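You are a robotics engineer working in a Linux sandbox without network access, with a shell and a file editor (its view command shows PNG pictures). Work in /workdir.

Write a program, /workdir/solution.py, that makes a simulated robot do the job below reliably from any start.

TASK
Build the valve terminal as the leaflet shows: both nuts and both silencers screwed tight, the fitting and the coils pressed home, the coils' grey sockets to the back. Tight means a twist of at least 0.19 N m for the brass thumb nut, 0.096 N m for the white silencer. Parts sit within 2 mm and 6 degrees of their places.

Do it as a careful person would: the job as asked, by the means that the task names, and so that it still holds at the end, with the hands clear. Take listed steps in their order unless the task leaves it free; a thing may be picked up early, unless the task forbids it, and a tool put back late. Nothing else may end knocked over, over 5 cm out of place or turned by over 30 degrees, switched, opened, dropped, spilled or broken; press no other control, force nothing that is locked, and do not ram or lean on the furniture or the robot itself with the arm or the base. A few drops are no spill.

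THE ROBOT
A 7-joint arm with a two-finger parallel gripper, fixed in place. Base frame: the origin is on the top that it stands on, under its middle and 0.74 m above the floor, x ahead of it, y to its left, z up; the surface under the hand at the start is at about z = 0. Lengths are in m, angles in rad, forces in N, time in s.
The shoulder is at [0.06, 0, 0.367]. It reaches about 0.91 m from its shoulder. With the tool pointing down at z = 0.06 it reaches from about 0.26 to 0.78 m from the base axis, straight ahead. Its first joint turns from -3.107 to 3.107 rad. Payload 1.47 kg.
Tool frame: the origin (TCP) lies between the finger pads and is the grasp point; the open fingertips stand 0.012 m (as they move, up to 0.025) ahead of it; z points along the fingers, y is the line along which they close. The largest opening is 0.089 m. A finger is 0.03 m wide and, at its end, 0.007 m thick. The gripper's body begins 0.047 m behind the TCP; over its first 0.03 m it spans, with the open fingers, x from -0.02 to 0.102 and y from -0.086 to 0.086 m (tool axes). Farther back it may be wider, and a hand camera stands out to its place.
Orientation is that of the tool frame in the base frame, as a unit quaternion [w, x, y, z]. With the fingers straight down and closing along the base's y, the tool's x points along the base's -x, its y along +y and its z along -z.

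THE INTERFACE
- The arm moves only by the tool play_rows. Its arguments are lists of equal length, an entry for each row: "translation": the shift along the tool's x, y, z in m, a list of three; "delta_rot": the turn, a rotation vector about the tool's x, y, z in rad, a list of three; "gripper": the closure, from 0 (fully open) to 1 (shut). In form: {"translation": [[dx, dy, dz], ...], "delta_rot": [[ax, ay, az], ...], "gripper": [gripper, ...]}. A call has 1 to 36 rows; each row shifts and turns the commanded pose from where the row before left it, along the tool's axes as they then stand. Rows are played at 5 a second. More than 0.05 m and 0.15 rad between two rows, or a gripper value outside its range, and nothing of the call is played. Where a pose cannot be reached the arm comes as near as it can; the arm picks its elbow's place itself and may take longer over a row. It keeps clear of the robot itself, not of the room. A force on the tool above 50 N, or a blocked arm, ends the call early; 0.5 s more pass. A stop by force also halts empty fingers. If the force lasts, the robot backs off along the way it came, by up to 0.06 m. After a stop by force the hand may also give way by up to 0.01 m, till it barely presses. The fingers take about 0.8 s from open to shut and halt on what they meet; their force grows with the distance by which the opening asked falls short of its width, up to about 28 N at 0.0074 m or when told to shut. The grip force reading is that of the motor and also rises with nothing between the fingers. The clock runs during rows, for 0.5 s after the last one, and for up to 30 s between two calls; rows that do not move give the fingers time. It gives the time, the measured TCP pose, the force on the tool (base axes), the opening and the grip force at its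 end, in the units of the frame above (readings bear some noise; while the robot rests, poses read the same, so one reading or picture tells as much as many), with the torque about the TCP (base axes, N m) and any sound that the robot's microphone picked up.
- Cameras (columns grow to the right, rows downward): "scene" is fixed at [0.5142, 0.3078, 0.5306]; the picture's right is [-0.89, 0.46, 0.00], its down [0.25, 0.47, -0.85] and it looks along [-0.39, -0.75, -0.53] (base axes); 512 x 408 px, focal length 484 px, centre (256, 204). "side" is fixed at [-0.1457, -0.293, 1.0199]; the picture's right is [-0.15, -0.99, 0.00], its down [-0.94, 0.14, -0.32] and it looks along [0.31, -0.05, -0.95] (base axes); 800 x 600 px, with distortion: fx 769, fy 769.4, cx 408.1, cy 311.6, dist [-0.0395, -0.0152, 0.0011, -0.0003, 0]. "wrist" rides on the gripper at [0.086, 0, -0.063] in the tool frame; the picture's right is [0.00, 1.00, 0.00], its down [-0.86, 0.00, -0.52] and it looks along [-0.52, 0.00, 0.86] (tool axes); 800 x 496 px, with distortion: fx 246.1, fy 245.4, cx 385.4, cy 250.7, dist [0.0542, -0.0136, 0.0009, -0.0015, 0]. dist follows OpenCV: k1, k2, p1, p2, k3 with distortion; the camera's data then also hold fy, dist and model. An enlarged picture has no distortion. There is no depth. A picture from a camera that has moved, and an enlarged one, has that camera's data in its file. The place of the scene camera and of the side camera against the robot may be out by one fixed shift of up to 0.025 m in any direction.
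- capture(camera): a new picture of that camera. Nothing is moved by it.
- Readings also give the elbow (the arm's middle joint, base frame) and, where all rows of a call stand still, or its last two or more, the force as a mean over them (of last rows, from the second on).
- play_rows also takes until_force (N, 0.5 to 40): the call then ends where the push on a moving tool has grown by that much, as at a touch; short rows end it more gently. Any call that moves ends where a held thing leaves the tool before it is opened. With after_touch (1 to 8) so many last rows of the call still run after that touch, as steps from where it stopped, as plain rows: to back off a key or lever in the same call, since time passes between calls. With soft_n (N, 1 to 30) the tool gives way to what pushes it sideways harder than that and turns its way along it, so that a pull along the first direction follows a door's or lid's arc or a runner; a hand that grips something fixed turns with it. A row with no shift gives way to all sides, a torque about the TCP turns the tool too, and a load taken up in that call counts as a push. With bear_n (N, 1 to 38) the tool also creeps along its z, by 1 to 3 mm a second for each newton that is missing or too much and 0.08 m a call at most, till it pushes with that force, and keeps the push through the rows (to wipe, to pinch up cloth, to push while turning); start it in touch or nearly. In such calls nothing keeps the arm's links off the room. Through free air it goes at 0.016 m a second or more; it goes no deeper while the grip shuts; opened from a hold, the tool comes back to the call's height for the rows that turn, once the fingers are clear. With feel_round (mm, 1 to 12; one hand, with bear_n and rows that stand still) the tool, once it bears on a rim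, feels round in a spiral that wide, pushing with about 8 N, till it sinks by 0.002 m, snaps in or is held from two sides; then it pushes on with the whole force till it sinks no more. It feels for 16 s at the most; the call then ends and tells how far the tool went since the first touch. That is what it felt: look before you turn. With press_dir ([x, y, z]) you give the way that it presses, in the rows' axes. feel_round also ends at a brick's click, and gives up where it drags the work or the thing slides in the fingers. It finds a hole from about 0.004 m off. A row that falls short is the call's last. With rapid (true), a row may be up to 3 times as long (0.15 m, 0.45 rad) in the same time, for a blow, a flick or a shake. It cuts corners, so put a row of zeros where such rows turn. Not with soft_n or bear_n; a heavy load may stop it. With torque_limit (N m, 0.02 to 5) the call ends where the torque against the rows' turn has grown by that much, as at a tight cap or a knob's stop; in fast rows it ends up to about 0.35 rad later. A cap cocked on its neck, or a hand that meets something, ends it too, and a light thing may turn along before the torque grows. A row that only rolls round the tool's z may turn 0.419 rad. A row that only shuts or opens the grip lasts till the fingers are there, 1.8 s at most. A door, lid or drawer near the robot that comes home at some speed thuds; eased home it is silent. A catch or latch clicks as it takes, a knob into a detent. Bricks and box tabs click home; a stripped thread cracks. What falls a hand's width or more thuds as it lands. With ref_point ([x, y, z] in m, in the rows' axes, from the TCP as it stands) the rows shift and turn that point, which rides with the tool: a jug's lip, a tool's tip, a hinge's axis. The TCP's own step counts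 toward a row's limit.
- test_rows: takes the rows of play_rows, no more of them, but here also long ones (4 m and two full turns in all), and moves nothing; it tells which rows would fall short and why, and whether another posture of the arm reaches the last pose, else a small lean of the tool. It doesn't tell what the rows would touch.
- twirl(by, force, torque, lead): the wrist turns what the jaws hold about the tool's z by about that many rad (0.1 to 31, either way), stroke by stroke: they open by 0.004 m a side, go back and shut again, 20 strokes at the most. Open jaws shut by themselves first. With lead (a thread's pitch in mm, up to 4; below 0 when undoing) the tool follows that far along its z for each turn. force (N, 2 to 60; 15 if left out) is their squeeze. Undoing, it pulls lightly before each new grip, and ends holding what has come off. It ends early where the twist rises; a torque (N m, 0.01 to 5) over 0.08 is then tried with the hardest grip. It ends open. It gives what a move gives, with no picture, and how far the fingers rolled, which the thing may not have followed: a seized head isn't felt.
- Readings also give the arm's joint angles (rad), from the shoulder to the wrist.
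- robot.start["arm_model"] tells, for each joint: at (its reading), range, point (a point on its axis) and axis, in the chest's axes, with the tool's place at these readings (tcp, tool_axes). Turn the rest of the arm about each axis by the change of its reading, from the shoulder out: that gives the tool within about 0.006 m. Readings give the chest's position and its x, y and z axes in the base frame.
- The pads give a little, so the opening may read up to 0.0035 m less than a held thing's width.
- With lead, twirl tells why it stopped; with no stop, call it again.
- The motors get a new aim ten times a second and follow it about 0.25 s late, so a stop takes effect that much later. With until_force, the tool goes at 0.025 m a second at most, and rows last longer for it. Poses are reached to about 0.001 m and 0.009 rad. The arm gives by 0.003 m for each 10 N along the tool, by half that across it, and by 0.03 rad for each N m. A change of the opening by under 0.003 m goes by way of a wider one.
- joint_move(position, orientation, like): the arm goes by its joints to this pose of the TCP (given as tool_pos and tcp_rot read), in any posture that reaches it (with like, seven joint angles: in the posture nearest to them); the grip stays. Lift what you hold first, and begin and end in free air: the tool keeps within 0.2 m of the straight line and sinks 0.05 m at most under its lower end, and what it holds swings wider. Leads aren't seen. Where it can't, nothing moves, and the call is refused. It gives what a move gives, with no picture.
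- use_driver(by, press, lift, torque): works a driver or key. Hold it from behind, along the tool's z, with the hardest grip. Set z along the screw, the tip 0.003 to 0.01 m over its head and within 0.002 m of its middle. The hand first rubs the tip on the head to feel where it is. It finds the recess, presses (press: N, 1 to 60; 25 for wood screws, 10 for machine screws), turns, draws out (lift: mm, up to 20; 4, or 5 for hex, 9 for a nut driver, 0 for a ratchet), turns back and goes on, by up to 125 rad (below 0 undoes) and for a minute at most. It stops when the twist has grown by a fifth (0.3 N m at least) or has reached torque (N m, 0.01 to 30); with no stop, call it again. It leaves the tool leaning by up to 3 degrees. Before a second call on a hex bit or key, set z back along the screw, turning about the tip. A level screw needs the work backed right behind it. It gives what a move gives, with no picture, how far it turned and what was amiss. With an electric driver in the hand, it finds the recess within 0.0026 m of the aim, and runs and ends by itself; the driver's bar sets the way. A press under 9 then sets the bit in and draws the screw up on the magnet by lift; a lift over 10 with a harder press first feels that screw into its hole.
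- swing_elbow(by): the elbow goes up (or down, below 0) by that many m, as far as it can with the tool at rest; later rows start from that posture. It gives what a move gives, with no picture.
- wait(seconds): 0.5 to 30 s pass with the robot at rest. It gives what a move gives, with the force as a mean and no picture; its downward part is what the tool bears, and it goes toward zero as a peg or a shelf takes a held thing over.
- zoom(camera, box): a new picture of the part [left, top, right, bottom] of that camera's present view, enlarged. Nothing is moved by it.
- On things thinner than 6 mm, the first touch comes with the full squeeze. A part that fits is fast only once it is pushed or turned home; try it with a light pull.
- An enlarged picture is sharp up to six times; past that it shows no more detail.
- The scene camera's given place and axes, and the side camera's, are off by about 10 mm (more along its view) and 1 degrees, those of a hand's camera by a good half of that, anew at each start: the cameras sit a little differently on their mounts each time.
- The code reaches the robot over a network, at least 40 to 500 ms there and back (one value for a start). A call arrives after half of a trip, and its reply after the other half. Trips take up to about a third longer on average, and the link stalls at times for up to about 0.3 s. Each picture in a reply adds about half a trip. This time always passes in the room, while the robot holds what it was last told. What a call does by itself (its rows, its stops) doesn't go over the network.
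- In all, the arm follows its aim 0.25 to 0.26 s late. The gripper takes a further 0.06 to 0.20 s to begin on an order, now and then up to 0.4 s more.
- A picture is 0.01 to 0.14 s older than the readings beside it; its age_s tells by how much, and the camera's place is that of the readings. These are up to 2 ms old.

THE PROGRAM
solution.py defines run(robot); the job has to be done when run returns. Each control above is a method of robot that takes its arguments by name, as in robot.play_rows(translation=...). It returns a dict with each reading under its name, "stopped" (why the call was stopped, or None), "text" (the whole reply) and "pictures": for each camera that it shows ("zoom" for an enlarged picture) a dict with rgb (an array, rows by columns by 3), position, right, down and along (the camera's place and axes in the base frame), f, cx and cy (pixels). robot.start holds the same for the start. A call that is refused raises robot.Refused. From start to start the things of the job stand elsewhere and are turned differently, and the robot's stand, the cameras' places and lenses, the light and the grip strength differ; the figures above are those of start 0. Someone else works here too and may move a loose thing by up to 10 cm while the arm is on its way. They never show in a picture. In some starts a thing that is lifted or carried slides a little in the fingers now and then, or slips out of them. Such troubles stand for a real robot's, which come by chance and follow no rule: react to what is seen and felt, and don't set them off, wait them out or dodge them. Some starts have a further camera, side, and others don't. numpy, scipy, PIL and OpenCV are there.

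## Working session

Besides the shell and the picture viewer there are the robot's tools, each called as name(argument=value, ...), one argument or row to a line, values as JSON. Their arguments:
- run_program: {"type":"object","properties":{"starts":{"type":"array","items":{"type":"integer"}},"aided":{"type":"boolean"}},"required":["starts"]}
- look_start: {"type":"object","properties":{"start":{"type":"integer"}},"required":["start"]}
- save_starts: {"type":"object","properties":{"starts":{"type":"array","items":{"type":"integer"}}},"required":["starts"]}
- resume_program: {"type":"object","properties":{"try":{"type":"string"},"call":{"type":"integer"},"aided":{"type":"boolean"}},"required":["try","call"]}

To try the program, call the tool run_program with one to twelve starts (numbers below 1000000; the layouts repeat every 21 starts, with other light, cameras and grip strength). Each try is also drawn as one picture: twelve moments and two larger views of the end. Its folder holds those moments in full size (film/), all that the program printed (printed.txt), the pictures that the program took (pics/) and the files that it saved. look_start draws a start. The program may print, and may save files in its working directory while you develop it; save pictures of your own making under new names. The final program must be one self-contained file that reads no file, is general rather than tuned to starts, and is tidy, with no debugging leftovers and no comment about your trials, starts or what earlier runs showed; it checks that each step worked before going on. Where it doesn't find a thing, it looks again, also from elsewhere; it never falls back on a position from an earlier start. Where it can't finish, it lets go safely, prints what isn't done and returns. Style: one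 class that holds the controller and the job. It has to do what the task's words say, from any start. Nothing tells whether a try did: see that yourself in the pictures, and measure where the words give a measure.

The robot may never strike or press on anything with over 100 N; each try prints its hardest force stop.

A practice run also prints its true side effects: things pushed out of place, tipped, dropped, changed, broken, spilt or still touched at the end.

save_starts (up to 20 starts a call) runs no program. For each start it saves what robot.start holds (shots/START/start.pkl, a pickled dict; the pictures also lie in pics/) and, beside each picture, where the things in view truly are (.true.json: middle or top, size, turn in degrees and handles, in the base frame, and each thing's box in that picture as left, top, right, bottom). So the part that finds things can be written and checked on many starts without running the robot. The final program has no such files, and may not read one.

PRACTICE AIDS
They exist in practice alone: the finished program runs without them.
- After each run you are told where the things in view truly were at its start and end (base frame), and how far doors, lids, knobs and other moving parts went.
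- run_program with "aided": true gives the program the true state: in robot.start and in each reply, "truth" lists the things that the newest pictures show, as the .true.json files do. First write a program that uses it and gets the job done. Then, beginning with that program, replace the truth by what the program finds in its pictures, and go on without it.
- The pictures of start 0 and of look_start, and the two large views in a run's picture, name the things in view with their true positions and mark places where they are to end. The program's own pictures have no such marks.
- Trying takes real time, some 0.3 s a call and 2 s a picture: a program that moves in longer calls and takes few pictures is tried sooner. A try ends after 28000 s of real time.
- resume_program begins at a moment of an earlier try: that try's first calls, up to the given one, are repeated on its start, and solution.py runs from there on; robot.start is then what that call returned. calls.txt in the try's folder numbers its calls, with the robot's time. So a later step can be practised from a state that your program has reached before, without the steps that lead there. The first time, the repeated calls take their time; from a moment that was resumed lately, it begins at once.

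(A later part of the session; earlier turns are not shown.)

View /workdir/runs/020_start11/film.png

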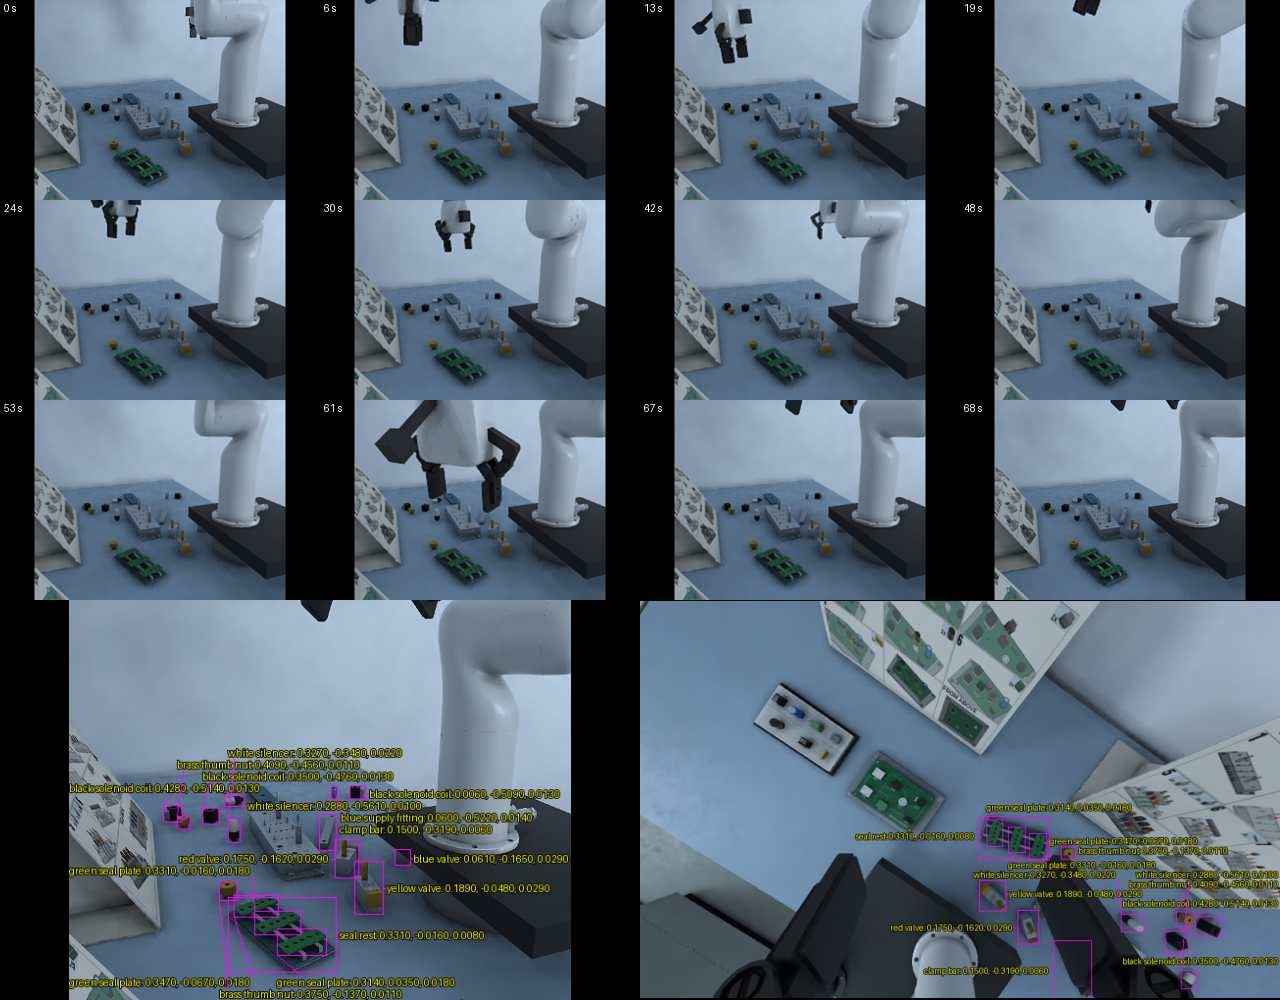

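```bash
cd /workdir; ls; ls dev dev/src; wc -l dev/src/*.py
```

```text
__pycache__
dev
mk.sh
pics
runs
shots
solution.py
start0
tmp
dev:
base0.py
cal0.py
cal7.npy
core.py
dbg.py
e1.py
e2.py
e3.py
e4.py
e5.py
e6.py
e7.py
e8.py
e9.py
ed.py
fit0.py
fit1.py
fit2.py
hand0.py
lay.py
src
t_all.py
t_post.py
t_survey.py
u.py
v.py

dev/src:
10_geo.py
20_see.py
30_find.py
35_grip.py
40_job.py
50_world.py
60_work.py
  292 dev/src/10_geo.py
  160 dev/src/20_see.py
  166 dev/src/30_find.py
   53 dev/src/35_grip.py
  356 dev/src/40_job.py
  194 dev/src/50_world.py
  339 dev/src/60_work.py
 1560 total
```

```bash
cd /workdir; cat dev/src/10_geo.py dev/src/20_see.py
```

```text
"""Builds the valve terminal with the wrist camera and the force sensor.

Lengths are in mm and poses are 4 x 4 matrices in the base frame. A part's own frame stands on its
foot; the manifold's stands on the table under its middle hole, with x toward port 5 and y to the back.
"""
from functools import lru_cache
from itertools import product
from types import SimpleNamespace as Record

import cv2
import numpy as np
from numpy.linalg import inv, norm
from scipy.optimize import least_squares
from scipy.spatial import cKDTree
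from scipy.spatial.transform import Rotation


# Geometry

SHOULDER = np.array([60., 0])


def frame(position=(0, 0, 0), turn=(0, 0, 0)):
    pose = np.eye(4)
    pose[:3, :3] = cv2.Rodrigues(np.array(turn, float))[0]
    pose[:3, 3] = position
    return pose


def level(x, y, z=0, yaw=0):
    return frame((x, y, z), (0, 0, yaw))


def hand_frame(position, yaw, pitch=0):
    """Fingers down with the camera toward yaw; pitch swings the fingers toward the camera's side."""
    return level(*position, yaw) @ np.diag([1., -1, -1, 1]) @ frame(turn=(0, pitch, 0))


def raised(pose, by):
    return level(0, 0, by) @ pose


def nudged(pose, step, pivot):
    """The pose shifted by step[:3] and turned by step[3:] about the pivot."""
    return frame(pivot + step[:3], step[3:]) @ frame(-pivot) @ pose


def moved(pose, points):
    return np.asarray(points, float) @ pose[:3, :3].T + pose[:3, 3]


def turn_of(pose):
    return Rotation.from_matrix(pose[:3, :3]).as_rotvec()


def yaw_of(pose):
    return np.arctan2(pose[1, 0], pose[0, 0])


def azimuth_of(point):
    return np.arctan2(point[1] - SHOULDER[1], point[0] - SHOULDER[0])


def from_shoulder(radius, azimuth):
    return SHOULDER + radius * np.array([np.cos(azimuth), np.sin(azimuth)])


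def wrap(angle):
    return (angle + np.pi) % (2 * np.pi) - np.pi


def unit(vectors):
    return vectors / np.maximum(norm(vectors, axis=-1, keepdims=True), 1e-9)


def lattice(*axes):
    return np.stack(np.meshgrid(*axes, indexing='ij'), -1).reshape(-1, len(axes))


# Shapes: every thing is a list of coloured convex prisms

def prism(outline, bottom, top, colour, taper=1.0):
    outline = np.array(outline, float)
    count, middle = len(outline), outline.mean(0)
    this = np.arange(count)
    following = np.roll(this, -1)
    corners = np.r_[np.c_[outline, np.full(count, bottom)],
                    np.c_[middle + (outline - middle) * taper, np.full(count, top)]]
    sides = unit(np.cross(corners[following] - corners[this], corners[this + count] - corners[this]))
    edges = np.r_[np.c_[this, following, this, np.full(count, count)],
                  np.c_[this + count, following + count, this, np.full(count, count + 1)],
                  np.c_[following, following + count, this, following]]
    return Record(corners=corners, middle=corners.mean(0), edges=edges, colour=colour,
                  normals=np.r_[sides, [[0, 0, -1], [0, 0, 1]]],
                  levels=np.r_[(sides * corners[:count]).sum(1), -bottom, top])


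def rod(radius, bottom, top, colour, at=(0, 0), taper=1.0):
    angles = np.arange(24) * np.pi / 12
    return prism(radius * np.c_[np.cos(angles), np.sin(angles)] + at, bottom, top, colour, taper)


def block(xs, ys, zs, colour):
    (left, right), (front, back) = sorted(xs), sorted(ys)
    return prism([(right, front), (right, back), (left, back), (left, front)], *zs, colour)


def hole(radius, z, at=(0, 0)):
    return rod(radius, z - .02, z + .02, 'hole', at)


def body(solids, pose):
    return Record(solids=solids, pose=pose)


def corners_of(solids):
    return np.concatenate([solid.corners for solid in solids])


def middle_of(solids):
    corners = corners_of(solids)
    return (corners.min(0) + corners.max(0)) / 2


DECK = 30
STATIONS = (-38, 0, 38)
SUPPLY_PORT, EXHAUST_PORTS, STUDS = (-68, 21), ((-104, 6), (104, 6)), ((-66, -13), (66, -13))
AIR_HOLES = list(product(STATIONS, (-10, 0, 10)))
MANIFOLD = (
    [block((-120, 120), (-34, 34), (0, DECK), 'grey')]
    + [hole(2.35, DECK, at) for at in AIR_HOLES]
    + [hole(4.85, DECK, at) for at in EXHAUST_PORTS] + [hole(5.2, DECK, SUPPLY_PORT)]
    + [rod(2, DECK, 39, 'grey', at) for at in product(STATIONS, (-22, 22))]
    + [rod(radius, low, high, 'grey', at) for at in STUDS for radius, low, high in ((5.5, DECK, 63), (3, 63, 83))])
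MANIFOLD_TRIM = (
    [block((side * 120, side * 140), (-34, 34), (0, 4), 'grey') for side in (-1, 1)]
    + [rod(4.5, 4, 9, 'grey', at) for at in product((-131, 131), (-20, 20))]
    + [block((x + side - 5, x + side + 5), (-48, -34), (7, 17), 'blue') for x in STATIONS for side in (-8, 8)])


def pinch(axis, width, point, bite):
    """A way to hold a part: the closing axis, the width, the point between the pads and how far the tips pass it."""
    return Record(axis=axis, width=width, point=np.array(point, float), bite=bite)


def kind(count, solids, mark, period, pinches=(), tumbles=(), heights=(0, 0, 0), push=8, torque=0, snaps=False):
    """A sort of part.

    mark is a telling patch (colour, size, place, leeway), period the turn after which the part looks the same (0 for
    round ones) and tumbles the other ways it can lie. The heights are those of its foot where it meets its seat, where
    it has surely gone in under the force push, and where it ends: dropped on, snapped in or screwed down with torque.
    """
    entry, entered, seated = heights
    return Record(count=count, solids=solids, mark=mark, period=np.radians(period), pinches=pinches, tumbles=tumbles,
                  entry=entry, entered=entered, seated=seated, push=push, torque=torque, snaps=snaps)


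UPRIGHT, ON_HEAD = (0, 0, 0), (0, 180, 0)
ON_SIDE, ON_OTHER_SIDE, ON_FRONT, ON_BACK = (0, 90, 0), (0, -90, 0), (90, 0, 0), (-90, 0, 0)


def valve(cap):
    solids = [block((-11.5, 11.5), (-28.8, 28.8), (0, 10), 'grey'),
              block((-11.5, 11.5), (-18, 28.8), (10, 30), 'grey'), block((-11.4, 11.4), (-28.7, -18), (10, 29.7), cap),
              rod(4.3, 30, 55, 'brass', (0, 16)), rod(4.3, 55, 58.2, 'brass', (0, 16), taper=.7)]
    return kind(1, solids, (cap, 11, (0, -23, 22), 9), 360, [pinch(1, 58, (0, 0, 19), 6), pinch(0, 23, (0, 0, 22), 6)],
                (ON_SIDE, ON_OTHER_SIDE, ON_FRONT, ON_BACK), heights=(39, 35.8, 33))


KINDS = {
    'holder': kind(1, [block((-75, 75), (-22, 22), (0, 14), 'teal')], ('teal', 34, (0, 0, 14), 60), 180),
    'rest': kind(1, [block((-78, 78), (-32, 32), (0, 6), 'tray')]
                 + [block((-76, 76), (y - 3, y + 3), (6, 16), 'steel') for y in (-12, 12)],
                 ('tray', 46, (0, 0, 10), 55), 180),
    'plate': kind(3, [block((-11.5, 11.5), (-29, 29), (0, 3), 'green')]
                  + [hole(2.5 if abs(y) > 10 else 2.8, 3, (0, y)) for y in (-22, -10, 0, 10, 22)],
                  ('green', 22, (0, 0, 3), 20), 180,
                  [pinch(axis, width, (0, 0, 1.5), bite) for axis, width in ((1, 58), (0, 23)) for bite in (2.5, .8)],
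                  heights=(39, 35.8, DECK)),
    'blue valve': valve('blue'),
    'red valve': valve('red'),
    'yellow valve': valve('brass'),
    'nut': kind(2, [rod(6.8, 0, 9.7, 'brass'), rod(12.15, 9.7, 21.7, 'brass'), hole(3.25, 21.7), hole(3.25, 0)],
                ('brass', 18, (0, 0, 16), 8), 0, [pinch(1, 24.7, (0, 0, 15.5), 5)], (ON_SIDE, ON_HEAD),
                heights=(83, 81, 75), push=5, torque=.225),
    'fitting': kind(1, [rod(4.4, 0, 8.6, 'steel'), rod(7.1, 8.6, 25.4, 'steel'), rod(7, 25.4, 28.6, 'blue'),
                        hole(3.8, 28.6)], ('blue', 9, (0, 0, 27), 7), 0, [pinch(1, 15, (0, 0, 18), 5)], (ON_SIDE,),
                    heights=(DECK, 26.5, 21), push=13, snaps=True),
    'coil': kind(3, [block((-11, 11), (-11.4, 11.4), (0, 26.4), 'black'), hole(5, 26.4), hole(5, 0),
                     block((-8, 8), (11.4, 21.8), (6, 21.4), 'grey')], ('black', 20, (0, 0, 16), 10), 360,
                 [pinch(0, 22.6, (0, 0, 19), 5), pinch(1, 33.6, (0, 5.1, 17), 4)],
                 (ON_SIDE, ON_OTHER_SIDE, ON_FRONT, ON_HEAD), heights=(91, 84, 63), snaps=True),
    'silencer': kind(2, [rod(4.65, 0, 7.8, 'black'), rod(9.5, 7.8, 21.5, 'black'), rod(9.1, 21.5, 39.3, 'white'),
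                         rod(9.1, 39.3, 43.4, 'white', taper=.83)],
                     ('white', 15, (0, 0, 36), 10), 0, [pinch(1, 19.7, (0, 0, 16), 4)], (ON_SIDE,),
                     heights=(DECK, 27.6, 23.3), push=5, torque=.14),
    'bar': kind(1, [block((-78, 78), (-8, 8), (0, 12), 'grey'), hole(3.6, 12, (-66, 0)), hole(3.6, 12, (66, 0))],
                ('grey', 14, (0, 0, 12), 70), 180, [pinch(1, 16, (x, 0, 7), 4) for x in (0, -19, 19, -45, 45)],
                heights=(83, 77, 63)),
}
FURNITURE = ('holder', 'rest')
PARTS = [name for name in KINDS if name not in FURNITURE]
LEAFLET = ([('fitting', SUPPLY_PORT)] + [('silencer', at) for at in EXHAUST_PORTS] + [('plate', (x, 0)) for x in STATIONS]
           + [(f'{colour} valve', (x, 0)) for colour, x in zip(('blue', 'red', 'yellow'), STATIONS)]
           + [('bar', (0, -13))] + [('nut', at) for at in STUDS] + [('coil', (x, 16)) for x in STATIONS])

STAND = [block((-140, 140), (-127, 228), (70, 100), 'black'), rod(100, 0, 70, 'black'),
         rod(66, 100, 450, 'white', (60, 0)), rod(25, 100, 900, 'black', (-100, 190))]
PALM = [block((-28, 28), (-51, 51), (-100, -46), 'black'), block((-37, 37), (-53, 51), (-175, -100), 'black'),
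        block((-57, -28), (-17, 17), (-120, -79), 'black'), block((35, 80), (-12, 12), (-130, -92), 'black'),
        block((73, 102), (-15, 15), (-99, -63), 'black')]


def tip_ahead(gap):
    """How far the fingertips stand ahead of the TCP at this opening."""
    return float(np.interp(gap, (0, 12.6, 22, 40, 62, 88.6), (24.4, 25.2, 25.3, 24.1, 20.7, 12.3)))


@lru_cache(maxsize=None)
def finger_solids(gap):
    """Pad, rib, knuckle and the two links of both fingers, in the tool frame."""
    pieces = ((16.3, 0, 7.5, -42, 0), (9, 7, 13.5, -50, -12), (15, 0, 19, -62, -39),
              (8, 19, 34, -75, -47), (8, 34, 51, -100, -57))
    tip = tip_ahead(gap)
    return [block((-half, half), (side * (gap / 2 + inner), side * min(gap / 2 + outer, 88)),
                  (tip + rear, tip + front), 'black')
            for side in (-1, 1) for half, inner, outer, rear, front in pieces]


def skin(solids, spacing):
    """Points all over the boxes around these solids."""
    points = []
    for solid in solids:
        low, high = solid.corners.min(0), solid.corners.max(0)
        grid = lattice(*(np.linspace(a, b, int(np.ceil((b - a) / spacing)) + 1) for a, b in zip(low, high)))
        points.append(grid[((grid == low) | (grid == high)).any(1)])
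    return np.concatenate(points)


PALM_POINTS = skin(PALM, 10)


@lru_cache(maxsize=None)
def finger_points(gap):
    return skin(finger_solids(gap), 4)


def covered(points, eye, bodies):
    """Which points the bodies hide from the eye."""
    hidden = np.zeros(len(points), bool)
    sight = unit(points.mean(0) - eye)
    spread = norm(np.cross(points - eye, sight), axis=1).max()
    for thing in bodies:
        into = inv(thing.pose)
        near, far, line = moved(into, points), moved(into, eye), into[:3, :3] @ sight
        for solid in thing.solids:
            aside = solid.middle - far - line * (line @ (solid.middle - far))
            if solid.colour == 'hole' or norm(aside) > spread + norm(solid.corners[0] - solid.middle):
                continue
            start = near @ solid.normals.T - solid.levels + .15
            slope = (far - near) @ solid.normals.T + 1e-9
            crossing = -start / slope
            hidden |= np.where(slope < 0, crossing, 0).max(1) < np.where(slope > 0, crossing, 1).min(1)
    return hidden


def contour(thing, eye, spacing):
    """Points and tangents along the outlines and the top rims that a body shows to the eye."""
    local = moved(inv(thing.pose), eye)
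    starts, spans = [], []
    for solid in thing.solids:
        facing, edges = solid.normals @ local > solid.levels, solid.edges
        shown = (facing[edges[:, 2]] != facing[edges[:, 3]]) | (facing[-1] & (edges[:, 3] == len(facing) - 1))
        if solid.colour == 'hole':
            shown = edges[:, 3] == len(facing) - 1
        starts.append(solid.corners[edges[shown, 0]])
        spans.append(solid.corners[edges[shown, 1]] - starts[-1])
    starts, spans = np.concatenate(starts), np.concatenate(spans)
    counts = np.ceil(norm(spans, axis=1) / spacing).astype(int)
    edge = np.repeat(np.arange(len(counts)), counts)
    share = np.concatenate([(np.arange(count) + .5) / count for count in counts])
    return moved(thing.pose, starts[edge] + spans[edge] * share[:, None]), unit(spans[edge]) @ thing.pose[:3, :3].T


def overlap(one, other):
    """Whether either body's middle lies in or close by the other."""
    for inner, outer in ((one, other), (other, one)):
        corners = corners_of(outer.solids)
        point = moved(inv(outer.pose) @ inner.pose, middle_of(inner.solids))
        if (point > corners.min(0) - 5).all() and (point < corners.max(0) + 5).all():
            return True
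    return False


# Pictures

def project(view, points, camera=None):
    camera = view.pose if camera is None else camera
    local = (points - camera[:3, 3]) @ camera[:3, :3]
    return view.centre + view.focal * local[..., :2] / np.maximum(local[..., 2:], 1)


def inside(view, pixels, border=2):
    return ((pixels > border) & (pixels < np.array(view.rgb.shape[1::-1]) - 1 - border)).all(-1)


def onto_plane(view, pixels, z):
    slopes = (np.array(pixels, float) - view.centre) / view.focal
    rays = np.c_[slopes, np.ones(len(slopes))] @ view.pose[:3, :3].T
    return view.pose[:3, 3] + rays * (view.pose[2, 3] - z) / np.maximum(-rays[:, 2:], .05)


def sample(image, pixels):
    pixels = np.ascontiguousarray(pixels, np.float32)
    return cv2.remap(image, pixels, None, cv2.INTER_LINEAR, borderMode=cv2.BORDER_REPLICATE)


def peaks(score, least, span):
    rows, columns = np.nonzero((score > least) & (score >= cv2.dilate(score, np.ones((span, span), np.uint8))))
    return np.c_[rows, columns][np.argsort(-score[rows, columns])]


def trace(view, thing, others, reach):
    """Looks across a body's expected outline for the picture's edges, up to reach mm to either side."""
    eye = view.pose[:3, 3]
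    points, tangents = contour(thing, eye, 1.3)
    seen = inside(view, project(view, points), 4) & ~covered(points, eye, [thing, view.fingers, *others])
    points, tangents = points[seen], tangents[seen]
    if len(points) < 12:
        return None
    pixels = project(view, points)
    normals = unit(project(view, points + .1 * tangents) - pixels)[:, ::-1] * (1, -1)
    scale = view.focal / ((points - eye) @ view.pose[:3, 2]).mean()
    half = int(2 * reach * scale) + 3
    offsets = np.arange(-half, half + 1) / 2
    profiles = sample(view.smooth, pixels[:, None] + normals[:, None] * offsets[:, None])
    slopes = norm(np.gradient(profiles, axis=1), axis=2) * 2
    crest = (slopes[:, 1:-1] >= slopes[:, :-2]) & (slopes[:, 1:-1] >= slopes[:, 2:])
    merit = crest * np.sqrt(slopes[:, 1:-1]) * np.exp(-.5 * (offsets[1:-1] / offsets[-1]) ** 2)
    best, row = merit.argmax(1) + 1, np.arange(len(points))
    before, top, after = (slopes[row, best + k] for k in (-1, 0, 1))
    shift = offsets[best] + np.clip((after - before) / np.maximum(2 * top - before - after, 1e-6), -1, 1) / 4
    weights = np.clip((top - .015) / .025, 0, 1) * (merit.max(1) > 0)
    return Record(view=view, points=points, normals=normals, scale=scale, weights=weights,
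                  found=pixels + normals * shift[:, None])


def misses(edges, points, camera=None):
    return ((project(edges.view, points, camera) - edges.found) * edges.normals).sum(1) / edges.scale


def fit(thing, views, others, freedom, axes=np.eye(3), reaches=(2.5, 1.8, 1.2, .8, .6, .6), crosswise=False):
    """Fits a body to the edges in the views; freedom bounds its shifts and turns along the given axes.

    Gives the pose and the share of the expected outline that the least convincing picture bears out. With crosswise,
    only edges that run across the picture count, as only these tell of a change in height.
    """
    pivot = moved(thing.pose, middle_of(thing.solids))
    basis = np.kron(np.eye(2), axes) * freedom
    state, pose, support = np.zeros(6), thing.pose, 0
    for reach in reaches:
        traced = [trace(view, body(thing.solids, pose), others, reach) for view in views]
        traced = [edges for edges in traced if edges]
        if not traced:
            return pose, 0

        def errors(trial):
            change = nudged(thing.pose, basis @ trial, pivot) @ inv(pose)
            return np.concatenate([misses(edges, moved(change, edges.points)) for edges in traced])

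        heed = np.concatenate([edges.normals[:, 1] ** (4 * crosswise) for edges in traced])
        weights = heed * np.concatenate([edges.weights for edges in traced])
        error = errors(state)
        slopes = np.array([errors(state + step) - error for step in np.eye(6) * .01]).T / .01
        change = np.zeros(6)
        for _ in range(6):
            trust = weights / (1 + ((error + slopes @ change) / (reach / 3)) ** 2)
            change = -np.linalg.solve(slopes.T * trust @ slopes + np.eye(6), slopes.T * trust @ error + state)
        state += change
        pose = nudged(thing.pose, basis @ state, pivot)
        tolerance = max(.35, .8 / min(edges.scale for edges in traced))
        borne = weights * (np.abs(error + slopes @ change) < tolerance)
        firsts = np.cumsum([0] + [len(edges.points) for edges in traced[:-1]])
        support = (np.add.reduceat(borne, firsts) / np.add.reduceat(heed, firsts)).min()
    return pose, support


def best_of(fits):
    return max(fits, key=lambda result: result[1])


def find_manifold(view):
    """The manifold's pose in this view, guessed from its grid of air holes and proved by its edges, or None."""
    height, width = view.rgb.shape[:2]
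    corners = onto_plane(view, [(0, 0), (width, 0), (0, height), (width, height)], DECK)[:, :2]
    low, cell = np.maximum(corners.min(0), view.pose[:2, 3] - 450), .6
    xs, ys = (np.arange(a, b, cell) for a, b in zip(low, np.minimum(corners.max(0), view.pose[:2, 3] + 450)))
    pixels = project(view, lattice(xs, ys, [DECK])).reshape(len(xs), len(ys), 2)
    shade = sample(view.smooth, pixels).mean(2)
    dark = (cv2.GaussianBlur(shade, (0, 0), 5) - cv2.GaussianBlur(shade, (0, 0), 2)) * inside(view, pixels)
    spots = low @ (1, 1j) + cell * peaks(dark, .05, 7)[:700] @ (1, 1j)
    first, last = np.nonzero(np.abs(np.abs(spots - spots[:, None]) / 76 - 1) < .16)
    if not len(first):
        return None
    middles, steps = (spots[first] + spots[last]) / 2, (spots[last] - spots[first]) / 76
    grid = np.array(AIR_HOLES) @ (1, 1j)
    nearest = cKDTree(np.c_[spots.real, spots.imag])
    places = middles[:, None] + steps[:, None] * grid
    distances, matches = nearest.query(np.stack([places.real, places.imag], -1))
    scores = np.maximum(0, 1 - (distances / 2) ** 2).sum(1)
    best, most = None, .45
    for index in np.argsort(-scores)[:6]:
        if scores[index] < 6:
            break
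        used = distances[index] < 2
        step, middle = np.polyfit(grid[used], spots[matches[index, used]], 1)
        seen = view.pose[:3, 3] + ((middle.real, middle.imag, DECK) - view.pose[:3, 3]) / abs(step)
        guess = body(MANIFOLD, level(*seen - (0, 0, DECK), np.angle(step)))
        pose, support = fit(guess, [view], [], (5, 5, 5, .02, .02, .03), reaches=(3.5, 2.5, 1.8, 1.2, .8, .6))
        if support > most:
            best, most = pose, support
    return best


def given_mount(views):
    """Where the pictures' own data place the camera on the tool, leaving out a common offset of the readings."""
    turns = np.array([view.read[:3, :3] for view in views])
    shifts = np.array([(view.given - view.read)[:3, 3] for view in views])
    terms = np.concatenate([np.c_[turn, np.eye(3)[:, :2]] for turn in turns])
    return frame(np.linalg.lstsq(terms, shifts.ravel(), rcond=None)[0][:3],
                 np.mean([turn_of(inv(view.read) @ view.given) for view in views], 0))


def adjust_mount(sightings, manifold):
    """The camera mount's error, the manifold's pose that agrees best with all sightings, and their scatter."""
    traced = [(one.edges, moved(inv(one.pose), one.edges.points)) for one in sightings]
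    spread = np.array([8, 8, 8, .015, .015, .015, 50, 50, .2, .005, .005])

    def unpack(state):
        values = state * spread
        return frame(values[:3], values[3:6]), manifold @ level(*values[6:8], 0, values[8]), values[9:]

    def errors(state):
        mount, pose, lean = unpack(state)
        return np.concatenate([state * .7] + [
            edges.weights * misses(edges, moved(pose, points), nudged(
                edges.view.given @ mount, np.r_[0, 0, 0, lean, 0], edges.view.hand[:3, 3]))
            for edges, points in traced])

    state = least_squares(errors, np.zeros(11)).x
    state = least_squares(errors, state, loss='soft_l1', f_scale=.15).x
    return (*unpack(state)[:2], np.median(np.abs(errors(state))))
```

```bash
cd /workdir; cat dev/src/30_find.py dev/src/35_grip.py
```

```text
# Finding things by their colours

NEUTRAL = ('grey', 'steel', 'white', 'black', 'hole')
COLOURS = NEUTRAL + ('brass', 'red', 'blue', 'green', 'teal', 'tray')
CHART_SIZE, CHART_ORIGIN = (1300, 1150), (650, 650)


def ramp(values, zero, one):
    return np.clip((values - zero) / (one - zero), 0, 1)


def hues(rgb):
    """Red and blue against green, and the brightness, all as logarithms."""
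    red, green, blue = np.moveaxis(np.log(rgb.astype(np.float32) + 5), -1, 0)
    return np.stack([red - green, blue - green, green], -1)


def paint(view, things, shape, corner=(0, 0)):
    """A picture of the bodies as the view would show them, as numbers of COLOURS counted from one."""
    labels = np.zeros(shape, np.uint8)
    for thing in things:
        eye = moved(inv(thing.pose), view.pose[:3, 3])
        for solid in sorted(thing.solids, key=lambda solid: (solid.colour == 'hole', -norm(solid.middle - eye))):
            if solid.colour != 'hole' or (eye[2] > solid.middle[2]) == (solid.middle[2] > 1):
                pixels = np.clip(project(view, moved(thing.pose, solid.corners)) - corner, -9999, 9999)
                cv2.fillConvexPoly(labels, cv2.convexHull(np.round(pixels * 16).astype(np.int32)),
                                   COLOURS.index(solid.colour) + 1, shift=4)
    return labels


def disc(radius):
    return cv2.getStructuringElement(cv2.MORPH_ELLIPSE, (2 * radius + 1, 2 * radius + 1))


def grown(mask, by):
    return cv2.dilate(mask.astype(np.uint8), disc(by)) > 0


def plan_view(view, chart, grey, table):
    """The view redrawn from straight above on the chart's millimetre grid, split into colours."""
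    height, width = view.rgb.shape[:2]
    corners = moved(chart, onto_plane(view, [(0, 0), (width, 0), (0, height), (width, height)], 0))[:, :2]
    eye = moved(chart, view.pose[:3, 3])
    low = np.clip(np.maximum(corners.min(0), eye[:2] - 150 - eye[2] / 2), 0, np.array(CHART_SIZE) - 8).astype(int)
    high = np.clip(np.minimum(corners.max(0), eye[:2] + 150 + eye[2] / 2), low + 8, CHART_SIZE).astype(int)
    lens = np.array([[view.focal, 0, view.centre[0], 0], [0, view.focal, view.centre[1], 0], [0, 0, 1, 0]])
    homography = (lens @ inv(chart @ view.pose) @ level(*low))[:, [0, 1, 3]]

    def redrawn(image):
        return cv2.warpPerspective(image, homography, (high - low).tolist(),
                                   flags=cv2.INTER_LINEAR | cv2.WARP_INVERSE_MAP)

    blurred = cv2.GaussianBlur(view.rgb.astype(np.float32), (0, 0), max(.7, view.focal / eye[2] / 2.5))
    plan = Record(source=view, focal=eye[2], centre=eye[:2] - low, window=np.s_[low[1]:high[1], low[0]:high[0]],
                  pose=inv(chart) @ frame(eye) @ np.diag([1., 1, -1, 1]), rgb=redrawn(blurred))
    plan.valid = redrawn(np.uint8(~grown(paint(view, [view.fingers], (height, width)), 5)) * 255) == 255
    seen = hues(plan.rgb)
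    hue, toward_table = seen[..., :2] - np.float32(grey[:2]), np.float32(table - grey)[:2]
    red, blue = hue[..., 0], hue[..., 1]
    pale = ramp(np.hypot(red, blue), .34, .24)
    like_table = ramp(hue @ toward_table / (toward_table @ toward_table), .4, .8)
    bare = plan.valid & (pale * like_table > .9)
    light = seen[..., 2] - np.float32(np.median(seen[..., 2][bare]) if bare.mean() > .1 else table[2])
    dark = ramp(light, -.8, -1.15)
    plan.tints = {name: (tint * plan.valid).astype(np.float32) for name, tint in dict(
        table=pale * like_table * ramp(light, -1.25, -.95),
        grey=pale * (1 - like_table) * (1 - dark),
        steel=ramp(np.hypot(red, blue), .5, .36) * (.9 - .55 * like_table * ramp(light, -.3, -.12)),
        white=pale * (1 - like_table) * ramp(light, -.4, -.05),
        black=dark * ramp(np.hypot(red, blue), .4, .28),
        hole=ramp(light, -.6, -1),
        brass=ramp(blue, -.2, -.45) * ramp(red, -.1, .05),
        red=ramp(red, .25, .45) * ramp(blue, -.45, -.25),
        blue=ramp(blue - red, .4, .62) * ramp(blue, .22, .36),
        green=ramp(red, -.28, -.45) * ramp(blue, -.17, -.3),
        tray=ramp(red, -.17, -.26) * ramp(blue, .36, .26)).items()}
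    plan.tints['teal'] = np.maximum(plan.tints['tray'] - plan.tints['green'], 0)
    plan.ground = np.maximum(plan.tints['table'], plan.tints['teal'])
    return plan


def explain(plan, known, taken):
    """Counts the known bodies as ground, and keeps the colours of the taken ones from passing for another part's."""
    plan.known = grown(paint(plan, known, plan.valid.shape), 2)
    labels = paint(plan, taken, plan.valid.shape)
    plan.open = {'ground': plan.ground + np.float32(.5) * ~plan.valid}
    plan.open['ground'][plan.known] = .95
    for code, name in enumerate(COLOURS, 1):
        plan.open[name] = plan.tints[name].copy()
        plan.open[name][grown(labels, 1) if name in NEUTRAL else grown(labels == code, 3)] *= .35


def seeds(plan, colour, size):
    """Pixels where the plan view has a patch of that colour, about that many mm across, with ground around it."""
    angles = np.arange(24) * np.pi / 12
    kept = []
    for pixel in peaks(cv2.GaussianBlur(plan.open[colour], (0, 0), size / 3), .42, size + 1)[:, ::-1]:
        ring = pixel + (10 + size) * np.c_[np.cos(angles), np.sin(angles)]
        if sample(plan.open['ground'], ring[None]).mean() > .5 and all(
                norm(pixel - other) > 1.2 * size for other in kept):
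            kept.append(pixel)
    return kept


def obliqueness(plan, points):
    """How slantwise the plan view sees these points; infinite unless it shows them all."""
    pixels = project(plan, points)
    if not inside(plan, pixels).all() or not plan.valid[tuple(pixels[:, ::-1].astype(int).T)].all():
        return np.inf
    return norm(pixels.mean(0) - plan.centre) / plan.focal


def likeness(plan, thing, reach):
    """How well the colours fit a body that may be shifted by up to reach mm, and its best pose."""
    middle = moved(thing.pose, middle_of(thing.solids))
    pixels = project(plan, moved(thing.pose, corners_of(thing.solids)))
    corner = np.floor(pixels.min(0)).astype(int) - 7
    size = np.ceil(pixels.max(0)).astype(int) + 7 - corner
    labels = paint(plan, [thing], size[::-1], corner)
    masks = {COLOURS[code - 1]: labels == code for code in np.unique(labels) if code}
    shares = {name: mask.sum() ** (.3 if name == 'hole' else .45) for name, mask in masks.items()}
    shares = {name: share / sum(shares.values()) for name, share in shares.items()}
    masks['ground'], shares['ground'] = grown(labels, 6) & ~grown(labels, 2), 1
    crop = np.float32(np.c_[np.eye(2), reach - corner])
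    scores = np.prod([(.1 + .9 * cv2.matchTemplate(
        cv2.warpAffine(plan.open[name], crop, (size + 2 * reach).tolist(), flags=cv2.INTER_NEAREST),
        np.float32(mask / mask.sum()), cv2.TM_CCORR)) ** shares[name] for name, mask in masks.items()], axis=0)
    _, score, _, best = cv2.minMaxLoc(scores)
    shift = onto_plane(plan, [project(plan, middle) + best - reach], middle[2])[0] - middle
    return score, frame(shift) @ thing.pose


def lying(solids, turn):
    """The pose of a body turned over like this, resting on the level with its middle above the origin."""
    pose = frame(turn=np.radians(turn)) @ frame(-middle_of(solids))
    return raised(pose, -moved(pose, corners_of(solids))[:, 2].min())


def match(plan, name, pixel, floor, tumble, reach):
    """The best score and pose of a part that lies like this with its telling patch near the pixel."""
    solids, period = KINDS[name].solids, KINDS[name].period
    rest = raised(lying(solids, tumble), floor)
    mark = moved(rest, KINDS[name].mark[2])
    if rest[2, 2] ** 2 < .5:
        period = 2 * np.pi
    step = min(np.radians(20), 20 / np.ptp(corners_of(solids), axis=0).max())

    def best(yaws, spot, pivot, reach):
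        return max((likeness(plan, body(solids, level(*spot[:2], 0, yaw) @ level(*-pivot[:2]) @ rest), reach) + (yaw,)
                    for yaw in yaws), key=lambda result: result[0])

    score, pose, yaw = best(np.arange(0, period + 1e-3, step), onto_plane(plan, [pixel], mark[2])[0], mark, reach)
    if score > .3:
        yaws = yaw + step * np.linspace(-.6, .6, 7) if period else [0]
        score, pose, yaw = best(yaws, moved(pose, middle_of(solids)), np.zeros(3), 6)
    return score, pose


def freedom_of(name, pose, height=.3):
    """How far a fit may shift and turn a part that lies on something."""
    spin, lean = .1 if KINDS[name].period else 1e-4, .003
    if pose[2, 2] ** 2 < .9:
        spin, lean, height = .15, .15, max(height, 3)
    return 4, 4, height, lean, lean, spin


# Ways to take hold

UP = np.array([0., 0, 1])
PITCHES = np.radians((0, 8, -8, 16, -16, 25, -25, 33, -33, 45, 57))
LEEWAYS = ((0, 7, 3), (1.5, 4.5, 2), (4, 2.5, 1))   # cost, room between pad and part, room around the fingers


def grasps(part):
    """Every pose of the hand that has the part between its pads, with a cost that favours plain ones."""
    kind, up = KINDS[part.name], part.pose[:3, 2]
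    for rank, hold in enumerate(kind.pinches):
        if hold.bite < 1 and 5 < part.pose[2, 3] < DECK - 5:
            continue
        across = part.pose[:3, hold.axis] if kind.period else np.cross(up, UP)
        if not kind.period and abs(up[2]) > .97:
            yaws = np.arange(24) * np.pi / 12
        elif abs(across[2]) < .2:
            yaws = np.arctan2(across[1], across[0]) + np.array([-.5, .5]) * np.pi
        else:
            continue
        point = moved(part.pose, hold.point)
        leans = [(pitch, 0, side) for pitch in PITCHES for side in (0, 6, -6, 11, -11)]
        if kind.period and hold.width < 25 and hold.bite > 3:
            leans += [(pitch, roll, 0) for pitch in PITCHES[:5] for roll in (-.24, .24)]
        for yaw, (pitch, roll, side) in product(yaws, leans):
            hand = (hand_frame(point, yaw, pitch) @ frame(turn=(roll, 0, 0))
                    @ frame((-side, 0, hold.bite - 10 * abs(roll) - tip_ahead(hold.width))))
            cost = (rank * .7 + abs(pitch) * 5 + abs(roll) * 25 + abs(side) * .4
                    + abs(wrap(yaw - azimuth_of(point))) * .4)
            yield cost, Record(hand=hand, hold=hold, side=side, roll=roll)


def gripped(part, hand, hold):
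    """The part's pose in the tool frame once the pads have centred it and squared it up."""
    pose = inv(hand) @ part.pose
    pivot, pads = moved(pose, hold.point), np.array([0., 1, 0])
    across = pose[:3, hold.axis] if KINDS[part.name].period else unit(pads - pose[:3, 2] * pose[1, 2])
    return nudged(pose, np.r_[0, -pivot[1], 0, np.cross(across * np.sign(across[1]), pads)], pivot)


def stood_up(solids, grip, sideways):
    """The hand's pose that rests a held part on the level above the origin: upright, or else on its side."""
    pitch = np.arctan2(grip[0, 2], -grip[2, 2])
    hand = hand_frame((0, 0, 0), 0, pitch - sideways * np.sign(pitch) * np.pi / 2)
    corners = moved(hand @ grip, corners_of(solids))
    return frame((*-corners.mean(0)[:2], -corners[:, 2].min())) @ hand


def sag(hand, gap):
    """How far the hand reaches below the table's top."""
    return -moved(hand, np.r_[finger_points(gap), PALM_POINTS + (0, 0, 3)])[:, 2].min()
```

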